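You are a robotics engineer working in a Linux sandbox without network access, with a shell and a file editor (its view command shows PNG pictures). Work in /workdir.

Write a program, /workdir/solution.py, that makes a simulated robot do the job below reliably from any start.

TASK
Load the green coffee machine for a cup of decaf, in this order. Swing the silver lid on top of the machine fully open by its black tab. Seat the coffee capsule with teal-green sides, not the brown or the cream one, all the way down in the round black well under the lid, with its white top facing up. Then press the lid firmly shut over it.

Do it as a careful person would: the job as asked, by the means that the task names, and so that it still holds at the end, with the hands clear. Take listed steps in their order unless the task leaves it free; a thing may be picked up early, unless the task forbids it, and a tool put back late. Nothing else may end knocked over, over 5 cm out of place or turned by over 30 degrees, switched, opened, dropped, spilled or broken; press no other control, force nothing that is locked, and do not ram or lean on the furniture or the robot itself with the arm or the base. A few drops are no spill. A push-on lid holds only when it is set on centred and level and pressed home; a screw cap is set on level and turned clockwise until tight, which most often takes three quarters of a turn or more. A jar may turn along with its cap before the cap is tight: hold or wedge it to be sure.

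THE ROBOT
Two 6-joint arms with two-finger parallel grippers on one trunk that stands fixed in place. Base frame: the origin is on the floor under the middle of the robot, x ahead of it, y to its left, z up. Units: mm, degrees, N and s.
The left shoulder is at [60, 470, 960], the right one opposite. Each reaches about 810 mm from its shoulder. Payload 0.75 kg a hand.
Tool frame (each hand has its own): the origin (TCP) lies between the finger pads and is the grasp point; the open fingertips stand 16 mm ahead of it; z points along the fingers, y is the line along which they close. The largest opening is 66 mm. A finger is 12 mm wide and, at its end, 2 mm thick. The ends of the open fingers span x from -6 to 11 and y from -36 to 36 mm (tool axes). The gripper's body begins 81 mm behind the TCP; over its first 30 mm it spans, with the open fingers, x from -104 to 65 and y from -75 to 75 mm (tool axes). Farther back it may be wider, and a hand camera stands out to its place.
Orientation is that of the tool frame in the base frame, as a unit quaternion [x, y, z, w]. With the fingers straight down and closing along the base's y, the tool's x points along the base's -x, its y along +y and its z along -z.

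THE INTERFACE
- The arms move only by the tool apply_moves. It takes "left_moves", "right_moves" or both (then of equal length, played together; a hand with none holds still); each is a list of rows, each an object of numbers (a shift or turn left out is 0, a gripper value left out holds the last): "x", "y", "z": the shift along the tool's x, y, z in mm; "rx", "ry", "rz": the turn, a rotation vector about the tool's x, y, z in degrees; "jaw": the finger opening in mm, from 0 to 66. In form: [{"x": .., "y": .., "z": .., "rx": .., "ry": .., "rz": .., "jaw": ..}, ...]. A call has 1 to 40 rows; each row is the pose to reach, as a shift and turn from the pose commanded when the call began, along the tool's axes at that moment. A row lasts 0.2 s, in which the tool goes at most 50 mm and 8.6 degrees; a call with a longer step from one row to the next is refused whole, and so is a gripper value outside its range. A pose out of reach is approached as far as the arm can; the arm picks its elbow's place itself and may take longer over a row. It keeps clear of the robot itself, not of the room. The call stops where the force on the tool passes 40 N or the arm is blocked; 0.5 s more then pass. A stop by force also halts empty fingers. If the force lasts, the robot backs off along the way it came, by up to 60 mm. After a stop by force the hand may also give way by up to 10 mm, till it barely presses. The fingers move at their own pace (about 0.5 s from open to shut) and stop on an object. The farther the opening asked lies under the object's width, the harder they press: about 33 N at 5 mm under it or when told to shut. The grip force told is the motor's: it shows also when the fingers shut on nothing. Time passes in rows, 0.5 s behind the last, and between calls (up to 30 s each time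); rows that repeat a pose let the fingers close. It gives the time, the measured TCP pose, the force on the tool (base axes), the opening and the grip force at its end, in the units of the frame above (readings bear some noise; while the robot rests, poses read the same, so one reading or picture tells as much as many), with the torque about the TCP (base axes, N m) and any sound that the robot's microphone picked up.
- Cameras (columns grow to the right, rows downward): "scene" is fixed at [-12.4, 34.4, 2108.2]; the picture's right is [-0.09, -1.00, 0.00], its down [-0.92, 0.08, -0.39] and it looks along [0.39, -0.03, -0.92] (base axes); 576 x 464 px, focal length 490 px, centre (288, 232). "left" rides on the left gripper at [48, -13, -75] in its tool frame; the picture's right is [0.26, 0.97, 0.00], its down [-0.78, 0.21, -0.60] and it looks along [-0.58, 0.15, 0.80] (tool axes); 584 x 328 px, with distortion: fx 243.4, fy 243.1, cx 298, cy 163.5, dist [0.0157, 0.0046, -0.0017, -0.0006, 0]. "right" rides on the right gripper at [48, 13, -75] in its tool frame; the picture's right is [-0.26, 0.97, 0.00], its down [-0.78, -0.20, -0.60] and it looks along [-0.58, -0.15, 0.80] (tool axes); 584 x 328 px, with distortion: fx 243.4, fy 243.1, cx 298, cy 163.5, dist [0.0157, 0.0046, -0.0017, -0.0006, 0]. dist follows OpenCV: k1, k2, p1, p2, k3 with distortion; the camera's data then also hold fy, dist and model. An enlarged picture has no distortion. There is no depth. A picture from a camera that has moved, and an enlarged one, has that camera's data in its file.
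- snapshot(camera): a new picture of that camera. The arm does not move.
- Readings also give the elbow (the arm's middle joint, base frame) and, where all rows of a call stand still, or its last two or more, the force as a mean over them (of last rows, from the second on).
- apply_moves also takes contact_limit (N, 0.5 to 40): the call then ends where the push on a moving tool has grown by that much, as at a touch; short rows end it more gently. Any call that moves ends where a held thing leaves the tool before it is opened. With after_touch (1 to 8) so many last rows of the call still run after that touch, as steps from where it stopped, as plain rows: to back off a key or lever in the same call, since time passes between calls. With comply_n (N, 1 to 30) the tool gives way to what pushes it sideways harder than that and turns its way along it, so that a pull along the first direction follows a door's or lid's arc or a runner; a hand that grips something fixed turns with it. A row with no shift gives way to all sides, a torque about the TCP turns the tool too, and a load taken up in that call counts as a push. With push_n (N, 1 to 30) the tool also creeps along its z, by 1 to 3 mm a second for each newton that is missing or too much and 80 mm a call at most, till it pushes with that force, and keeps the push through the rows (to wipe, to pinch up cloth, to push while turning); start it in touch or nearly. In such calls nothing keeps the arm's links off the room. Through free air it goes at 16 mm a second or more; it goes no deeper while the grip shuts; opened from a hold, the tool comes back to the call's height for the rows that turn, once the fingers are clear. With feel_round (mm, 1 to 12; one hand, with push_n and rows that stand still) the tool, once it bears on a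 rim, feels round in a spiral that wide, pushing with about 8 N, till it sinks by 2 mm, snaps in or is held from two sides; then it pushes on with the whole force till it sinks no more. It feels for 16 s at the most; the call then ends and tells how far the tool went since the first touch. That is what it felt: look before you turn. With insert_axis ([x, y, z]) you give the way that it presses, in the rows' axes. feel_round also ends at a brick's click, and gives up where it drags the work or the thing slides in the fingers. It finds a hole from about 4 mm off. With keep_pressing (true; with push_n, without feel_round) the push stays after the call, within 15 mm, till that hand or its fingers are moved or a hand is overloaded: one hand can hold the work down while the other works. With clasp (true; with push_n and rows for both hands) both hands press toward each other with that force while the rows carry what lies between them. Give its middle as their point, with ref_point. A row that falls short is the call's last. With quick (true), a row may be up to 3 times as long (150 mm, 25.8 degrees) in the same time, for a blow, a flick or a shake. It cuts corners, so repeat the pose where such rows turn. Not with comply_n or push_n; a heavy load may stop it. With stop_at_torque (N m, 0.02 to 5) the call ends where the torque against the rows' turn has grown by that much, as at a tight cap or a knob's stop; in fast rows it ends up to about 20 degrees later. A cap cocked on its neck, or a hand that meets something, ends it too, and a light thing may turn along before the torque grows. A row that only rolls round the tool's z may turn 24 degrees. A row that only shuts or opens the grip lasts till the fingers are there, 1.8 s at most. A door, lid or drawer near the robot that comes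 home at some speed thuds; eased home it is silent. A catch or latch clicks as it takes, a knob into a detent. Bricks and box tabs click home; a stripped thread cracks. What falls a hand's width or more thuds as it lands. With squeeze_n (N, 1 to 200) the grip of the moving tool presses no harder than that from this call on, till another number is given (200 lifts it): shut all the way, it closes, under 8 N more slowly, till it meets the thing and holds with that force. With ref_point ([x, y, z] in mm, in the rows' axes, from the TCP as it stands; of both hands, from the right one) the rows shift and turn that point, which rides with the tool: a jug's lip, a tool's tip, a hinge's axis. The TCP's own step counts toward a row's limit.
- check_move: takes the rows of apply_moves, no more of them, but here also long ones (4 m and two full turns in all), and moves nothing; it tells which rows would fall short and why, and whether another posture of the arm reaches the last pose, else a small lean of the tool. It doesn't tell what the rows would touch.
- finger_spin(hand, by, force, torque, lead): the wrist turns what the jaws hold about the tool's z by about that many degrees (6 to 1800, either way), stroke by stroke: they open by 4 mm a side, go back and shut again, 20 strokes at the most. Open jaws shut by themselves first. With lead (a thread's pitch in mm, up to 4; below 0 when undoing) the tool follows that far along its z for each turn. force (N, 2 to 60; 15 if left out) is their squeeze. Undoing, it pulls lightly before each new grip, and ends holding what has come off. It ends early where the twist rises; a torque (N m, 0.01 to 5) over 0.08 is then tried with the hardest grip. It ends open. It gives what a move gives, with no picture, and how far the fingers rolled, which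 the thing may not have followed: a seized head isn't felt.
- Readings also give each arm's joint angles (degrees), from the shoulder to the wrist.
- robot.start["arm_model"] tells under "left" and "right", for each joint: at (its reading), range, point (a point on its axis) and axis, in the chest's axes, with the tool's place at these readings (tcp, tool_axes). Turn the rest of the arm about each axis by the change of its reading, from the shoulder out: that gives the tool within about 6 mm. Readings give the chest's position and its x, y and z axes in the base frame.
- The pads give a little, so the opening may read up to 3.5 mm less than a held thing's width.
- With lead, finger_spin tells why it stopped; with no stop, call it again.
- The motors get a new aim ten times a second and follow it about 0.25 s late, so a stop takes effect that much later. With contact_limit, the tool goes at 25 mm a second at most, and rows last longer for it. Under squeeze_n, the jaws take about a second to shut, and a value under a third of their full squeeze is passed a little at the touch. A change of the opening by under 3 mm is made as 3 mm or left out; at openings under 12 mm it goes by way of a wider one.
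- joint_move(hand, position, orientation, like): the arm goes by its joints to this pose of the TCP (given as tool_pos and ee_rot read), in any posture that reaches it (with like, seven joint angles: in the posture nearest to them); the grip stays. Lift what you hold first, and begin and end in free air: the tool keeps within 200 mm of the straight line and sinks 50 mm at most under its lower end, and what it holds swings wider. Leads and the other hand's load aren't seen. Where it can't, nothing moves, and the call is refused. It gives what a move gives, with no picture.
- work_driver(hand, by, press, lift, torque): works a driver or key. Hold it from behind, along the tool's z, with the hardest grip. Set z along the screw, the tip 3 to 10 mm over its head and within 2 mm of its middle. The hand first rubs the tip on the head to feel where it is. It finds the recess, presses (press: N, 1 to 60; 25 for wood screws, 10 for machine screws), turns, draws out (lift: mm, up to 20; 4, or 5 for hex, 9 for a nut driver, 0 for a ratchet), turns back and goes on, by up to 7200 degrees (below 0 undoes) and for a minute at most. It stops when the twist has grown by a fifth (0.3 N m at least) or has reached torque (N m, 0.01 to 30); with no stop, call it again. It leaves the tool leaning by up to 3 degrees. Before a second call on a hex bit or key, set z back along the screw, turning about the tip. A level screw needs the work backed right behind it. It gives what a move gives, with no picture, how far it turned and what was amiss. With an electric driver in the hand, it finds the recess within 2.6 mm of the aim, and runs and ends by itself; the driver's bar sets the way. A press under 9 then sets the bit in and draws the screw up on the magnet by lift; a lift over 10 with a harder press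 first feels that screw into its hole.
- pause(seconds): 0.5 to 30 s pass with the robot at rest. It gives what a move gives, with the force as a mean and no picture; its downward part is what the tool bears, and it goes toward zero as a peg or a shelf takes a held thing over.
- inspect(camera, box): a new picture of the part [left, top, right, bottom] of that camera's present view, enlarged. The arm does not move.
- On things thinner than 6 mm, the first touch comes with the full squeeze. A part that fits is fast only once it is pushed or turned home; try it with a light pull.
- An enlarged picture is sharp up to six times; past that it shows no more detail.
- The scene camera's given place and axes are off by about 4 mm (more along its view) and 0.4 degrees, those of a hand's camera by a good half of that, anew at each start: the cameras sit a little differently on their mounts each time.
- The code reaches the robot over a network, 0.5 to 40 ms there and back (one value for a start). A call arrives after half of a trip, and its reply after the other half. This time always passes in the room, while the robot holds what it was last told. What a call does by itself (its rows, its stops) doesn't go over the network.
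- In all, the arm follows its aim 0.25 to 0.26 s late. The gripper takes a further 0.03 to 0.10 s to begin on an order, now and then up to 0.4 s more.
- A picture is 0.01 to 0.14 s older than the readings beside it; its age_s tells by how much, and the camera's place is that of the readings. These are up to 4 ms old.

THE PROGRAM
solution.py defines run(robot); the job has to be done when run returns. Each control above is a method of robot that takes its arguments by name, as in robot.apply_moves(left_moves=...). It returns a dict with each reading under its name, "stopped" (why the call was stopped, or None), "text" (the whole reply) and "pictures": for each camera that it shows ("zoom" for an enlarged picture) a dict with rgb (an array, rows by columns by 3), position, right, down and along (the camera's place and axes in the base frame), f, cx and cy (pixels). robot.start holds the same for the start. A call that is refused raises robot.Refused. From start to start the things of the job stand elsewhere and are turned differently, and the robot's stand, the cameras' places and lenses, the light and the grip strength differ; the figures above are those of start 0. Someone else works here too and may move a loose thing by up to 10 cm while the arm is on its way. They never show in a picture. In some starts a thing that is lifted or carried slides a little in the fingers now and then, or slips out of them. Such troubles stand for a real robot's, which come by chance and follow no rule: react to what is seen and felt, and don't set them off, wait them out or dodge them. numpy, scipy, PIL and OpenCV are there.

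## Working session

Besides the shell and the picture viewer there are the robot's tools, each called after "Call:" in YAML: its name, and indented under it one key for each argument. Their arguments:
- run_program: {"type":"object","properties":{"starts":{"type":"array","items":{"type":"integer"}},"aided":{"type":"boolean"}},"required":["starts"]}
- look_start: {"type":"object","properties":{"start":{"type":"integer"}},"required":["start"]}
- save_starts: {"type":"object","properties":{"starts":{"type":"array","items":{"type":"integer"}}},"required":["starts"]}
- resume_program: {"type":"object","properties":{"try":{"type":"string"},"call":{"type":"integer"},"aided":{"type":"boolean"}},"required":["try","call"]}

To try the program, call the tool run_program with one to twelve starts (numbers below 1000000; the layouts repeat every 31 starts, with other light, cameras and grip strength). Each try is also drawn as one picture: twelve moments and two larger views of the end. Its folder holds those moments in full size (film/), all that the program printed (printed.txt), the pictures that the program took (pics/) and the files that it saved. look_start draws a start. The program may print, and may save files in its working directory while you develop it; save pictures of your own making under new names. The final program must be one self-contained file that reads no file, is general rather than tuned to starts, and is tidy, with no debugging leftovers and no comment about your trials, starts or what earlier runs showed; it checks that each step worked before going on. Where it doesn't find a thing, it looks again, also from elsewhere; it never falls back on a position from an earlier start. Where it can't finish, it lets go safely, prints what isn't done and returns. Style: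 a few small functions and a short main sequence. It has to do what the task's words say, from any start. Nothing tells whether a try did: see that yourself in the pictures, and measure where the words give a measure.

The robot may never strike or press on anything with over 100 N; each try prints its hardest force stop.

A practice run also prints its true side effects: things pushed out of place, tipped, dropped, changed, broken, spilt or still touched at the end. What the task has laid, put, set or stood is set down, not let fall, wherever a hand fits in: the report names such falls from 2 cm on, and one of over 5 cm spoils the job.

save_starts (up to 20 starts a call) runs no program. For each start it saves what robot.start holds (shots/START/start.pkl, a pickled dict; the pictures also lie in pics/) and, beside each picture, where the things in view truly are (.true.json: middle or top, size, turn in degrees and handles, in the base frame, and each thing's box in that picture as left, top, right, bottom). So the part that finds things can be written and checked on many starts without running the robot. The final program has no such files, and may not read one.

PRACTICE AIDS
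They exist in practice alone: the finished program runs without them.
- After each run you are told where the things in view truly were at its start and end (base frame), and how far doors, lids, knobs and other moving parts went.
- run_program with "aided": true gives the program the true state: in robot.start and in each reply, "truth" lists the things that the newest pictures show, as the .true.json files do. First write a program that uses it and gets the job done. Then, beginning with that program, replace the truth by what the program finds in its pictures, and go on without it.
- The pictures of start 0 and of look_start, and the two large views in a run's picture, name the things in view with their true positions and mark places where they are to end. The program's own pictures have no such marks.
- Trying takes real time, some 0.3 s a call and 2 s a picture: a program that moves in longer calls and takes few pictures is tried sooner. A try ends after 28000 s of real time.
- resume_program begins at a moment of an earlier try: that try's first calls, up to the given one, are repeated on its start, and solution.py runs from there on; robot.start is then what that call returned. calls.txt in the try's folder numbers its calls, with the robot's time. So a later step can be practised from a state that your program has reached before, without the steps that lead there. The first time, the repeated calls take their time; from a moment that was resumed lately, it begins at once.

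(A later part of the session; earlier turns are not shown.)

View /workdir/v/a.png

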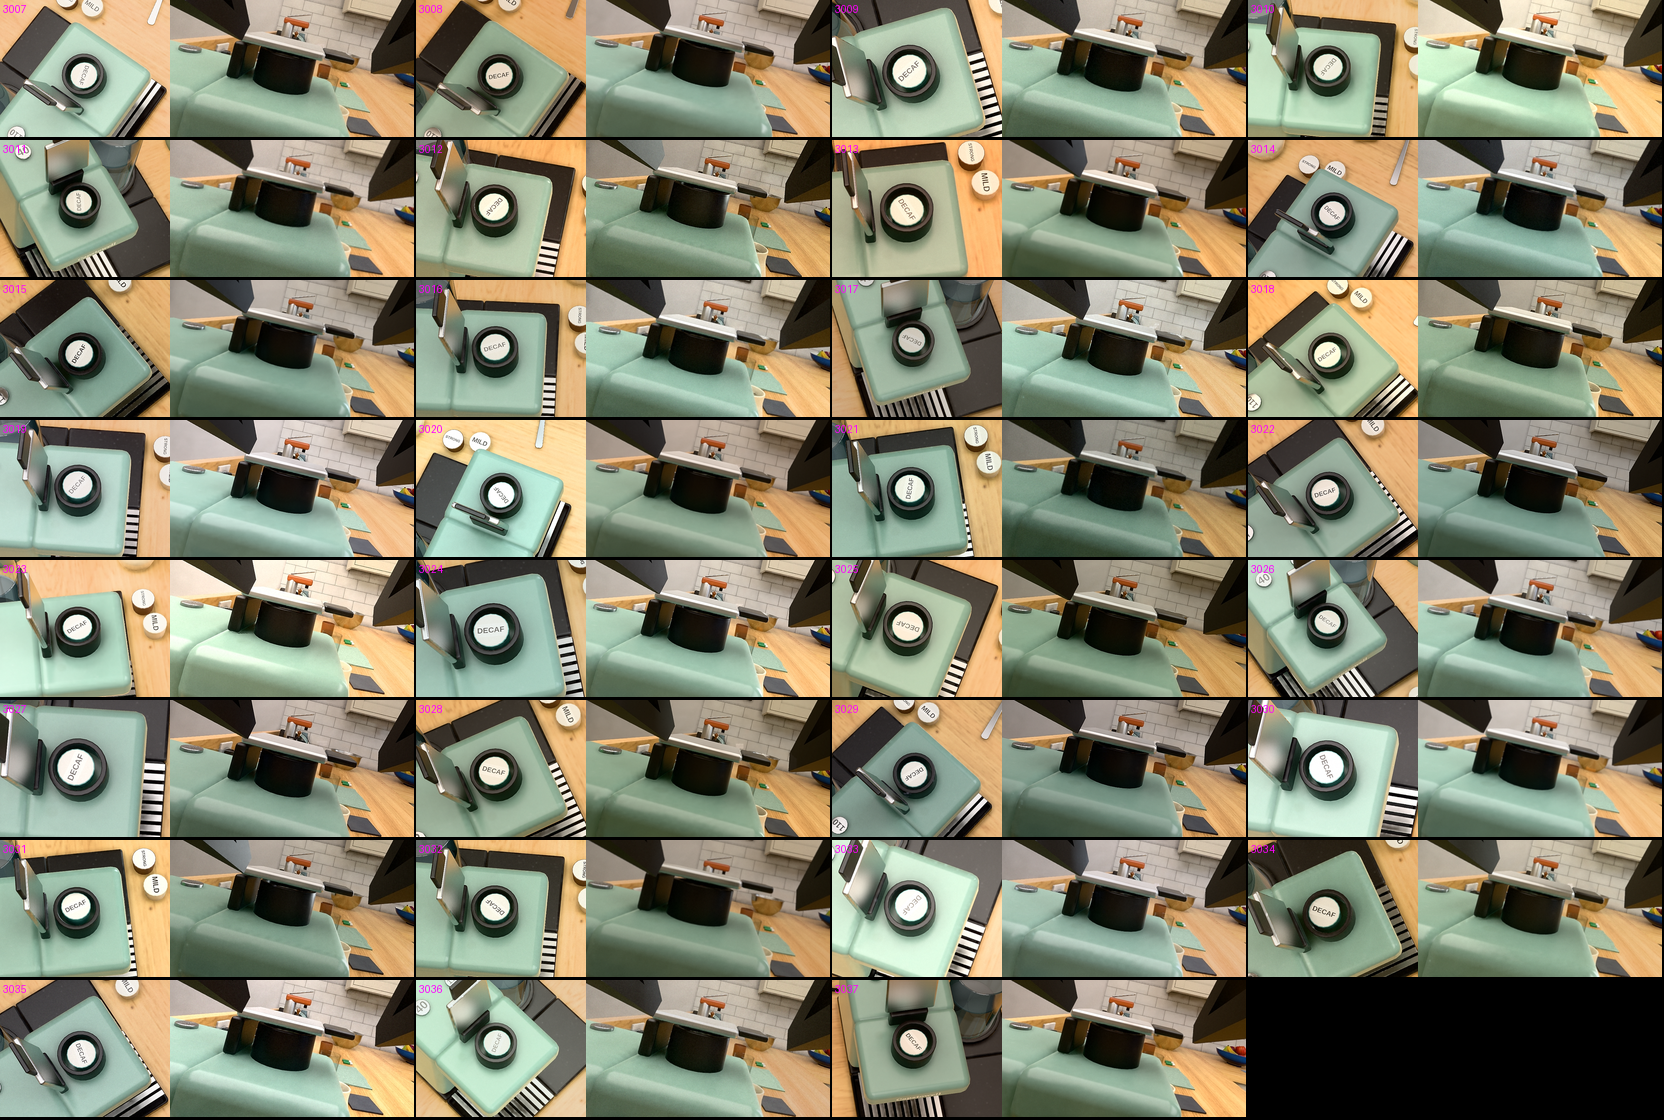

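```bash
cd /workdir && cmp solution.py v/final_d.py && echo same && wc -l solution.py && grep -n -i -E "truth|open\(|pickle|imwrite|\.save\(" solution.py; ls runs | tail -5; ls runs/036 runs/037 runs/038; d=$(ls -d runs/036/*/ | head -1); ls $d; head -20 $d/calls.txt | cut -c1-220
```

```text
same
1002 solution.py
038_start3033
038_start3034
038_start3035
038_start3036
038_start3037
bundle.py
dev.py
dv.py
e1.py
e2.py
e3.py
e4.py
e5.py
ed.py
final.py
fit0.py
lg.sh
lg2.sh
lg3.sh
lib0.py
log.txt
mg.py
mk.sh
mont.py
p1.py
p2.py
p3.py
p4.py
pics
pk.py
rt.py
runs
shots
solution.py
src
src_v14
src_v20
src_v21
start0
summ.py
t1.py
t10.py
t11.py
t12.py
t13.py
t14.py
t15.py
t16.py
t17.py
t18.py
t19.py
t2.py
t20.py
t21.py
t22.py
t23.py
t24.py
t25.py
t26.py
t27.py
t28.py
t29.py
t3.py
t30.py
t31.py
t32.py
t33.py
t34.py
t35.py
t36.py
t37.py
t38.py
t39.py
t4.py
t40.py
t41.py
t5.py
t6.py
t7.py
t8.py
t9.py
v
ver.py
ver2.pyls: cannot access 'runs/036': No such file or directory
ls: cannot access 'runs/037': No such file or directory
ls: cannot access 'runs/038': No such file or directory
ls: cannot access 'runs/036/*/': No such file or directory
head: cannot open '/calls.txt' for reading: No such file or directory
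```

```bash
cd /workdir && for f in $(find runs/036 runs/037 runs/038 -name calls.txt | sort); do n=$(grep -c -i -E "stop|force" $f); echo "$f lines=$(wc -l < $f) hits=$n"; done; tail -80 solution.py
```

```text
        job.sight_machine(25)
    arm.go(*over_well(job, -5, 44), within=4)
    check_hold(arm)
    above, R = over_well(job, 0, WELL_HEIGHT + 7)
    low = np.array([*above[:2], holding(job.at(0, 0, WELL_HEIGHT + 5), R)[0][2]])
    arm.go(above, R, within=2)
    if arm.go(low, R, within=11, step=4, tries=1) and not foot_shows(arm):
        arm.go(low, R, within=2.5, step=4, tries=1)
        release(arm)
    arm.go(above + 5 * Z, R, step=8)
    if arm.held:
        raise Unfinished("the capsule does not go into the well")


def is_seated(view, machine):
    """Whether a picture from above shows the capsule's white top, level, at its place in the well."""
    seen, _ = slide(view, CAPSULE_SHAPE[1:], machine, int(8 * view.f[0] / view.depth(machine[0])))
    seen, share = fit(view, CAPSULE_SHAPE[1:], seen, (5, 5, 0.1, 0.1, 0.1, 0.1), (6, 4, 4))
    top, body = (np.median(view.sample(WHITE, placed(seen, ring)))
                 for ring in (circle(15, CAPSULE_HEIGHT), circle(48, 0)))
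    return top > 0.9 * body and share > 0.85 and length(seen[0] - machine[0]) < 10


def load_capsule(job):
    for _ in range(6):
        if is_seated(job.survey(), job.machine):
            return
        if job.lid < LID_OPEN - 10:
            open_lid(job)
        capsule = job.search(functools.partial(find_capsule, job), "the teal capsule")
        grasp = loading_grasp(job, capsule)
        if grasp:
            fetch(job, job.left, capsule, grasp)
            insert(job)
        else:
            bring_near(job, capsule)
        job.rest()
    raise Unfinished("the capsule does not come to sit in the well")


def shut_lid(job):
    """Lead the lid down, press on its tab with the shut fingers, and see that it stays level."""
    arm = job.left
    job.survey()
    job.face_machine()
    if job.lid > 15:
        job.swing(0)
    job.lid = 0
    lookout, press = job.leaning((-100, -20, 50), 60, -5), job.leaning((0, -44, 42), 50, -10, FINGERTIP)
    arm.shift, arm.twist = job.correction
    arm.go(*lookout, jaw=OPEN)
    job.sight_machine(25)
    arm.go(*raised(press, 35), jaw=0, within=4)
    arm.go(*raised(press, 6), step=6, within=4, tries=2)
    arm.send([raised(arm.aim, -depth) for depth in (*range(6, 48, 6), 48, 48, 48, 48, 32, 16, 0)])
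    arm.go(*raised(press, 35))
    arm.go(*lookout, jaw=OPEN)
    if lid_angle(*job.sight_machine(25)) > 2:
        raise Unfinished("the lid does not stay shut")


def attempt(job, step, tries):
    """Do a step, starting afresh from the arms' rests after any trouble; tell whether it got done."""
    for _ in range(tries):
        try:
            job.rest()
            step(job)
            return True
        except (Unfinished, job.robot.Refused) as trouble:
            print(f"{step.__name__}: {trouble}")
    return False


def run(robot):
    job = Job(robot)
    steps = [(open_lid, 3, "open the lid"), (load_capsule, 6, "seat the capsule"), (shut_lid, 3, "shut the lid")]
    while steps and attempt(job, *steps[0][:2]):
        steps.pop(0)
    attempt(job, Job.rest, 2)
    print("Not done: " + ", ".join(step[2] for step in steps) if steps else "The machine is loaded and shut.")find: ‘runs/036’: No such file or directory
find: ‘runs/037’: No such file or directory
find: ‘runs/038’: No such file or directory
```

```bash
cd /workdir && ls -d runs/03[678]_* | wc -l; d=runs/038_start3033; ls $d; wc -l $d/calls.txt; head -8 $d/calls.txt | cut -c1-250; echo ...; for s in 3011 3013 3015 3023 3033 3034; do d=$(ls -d runs/03[678]_start$s); echo "== $d ($(wc -l < $d/calls.txt) calls)"; grep -n -i -E "stop|force" $d/calls.txt | cut -c1-260 | head; cat $d/printed.txt | cut -c1-200; done
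```

```text
31
calls.txt
film
film.png
pics
printed.txt
solution.py
146 runs/038_start3033/calls.txt
1 2.6 s apply_moves
2 4.1 s apply_moves
3 4.1 s snapshot
4 4.2 s snapshot
5 5.7 s inspect
6 6.8 s inspect
7 11.2 s apply_moves
8 11.9 s apply_moves
...
== runs/036_start3011 (146 calls)
The machine is loaded and shut.
== runs/036_start3013 (156 calls)
The machine is loaded and shut.
== runs/036_start3015 (149 calls)
The machine is loaded and shut.
== runs/037_start3023 (145 calls)
The machine is loaded and shut.
== runs/038_start3033 (146 calls)
The machine is loaded and shut.
== runs/038_start3034 (140 calls)
The machine is loaded and shut.
```

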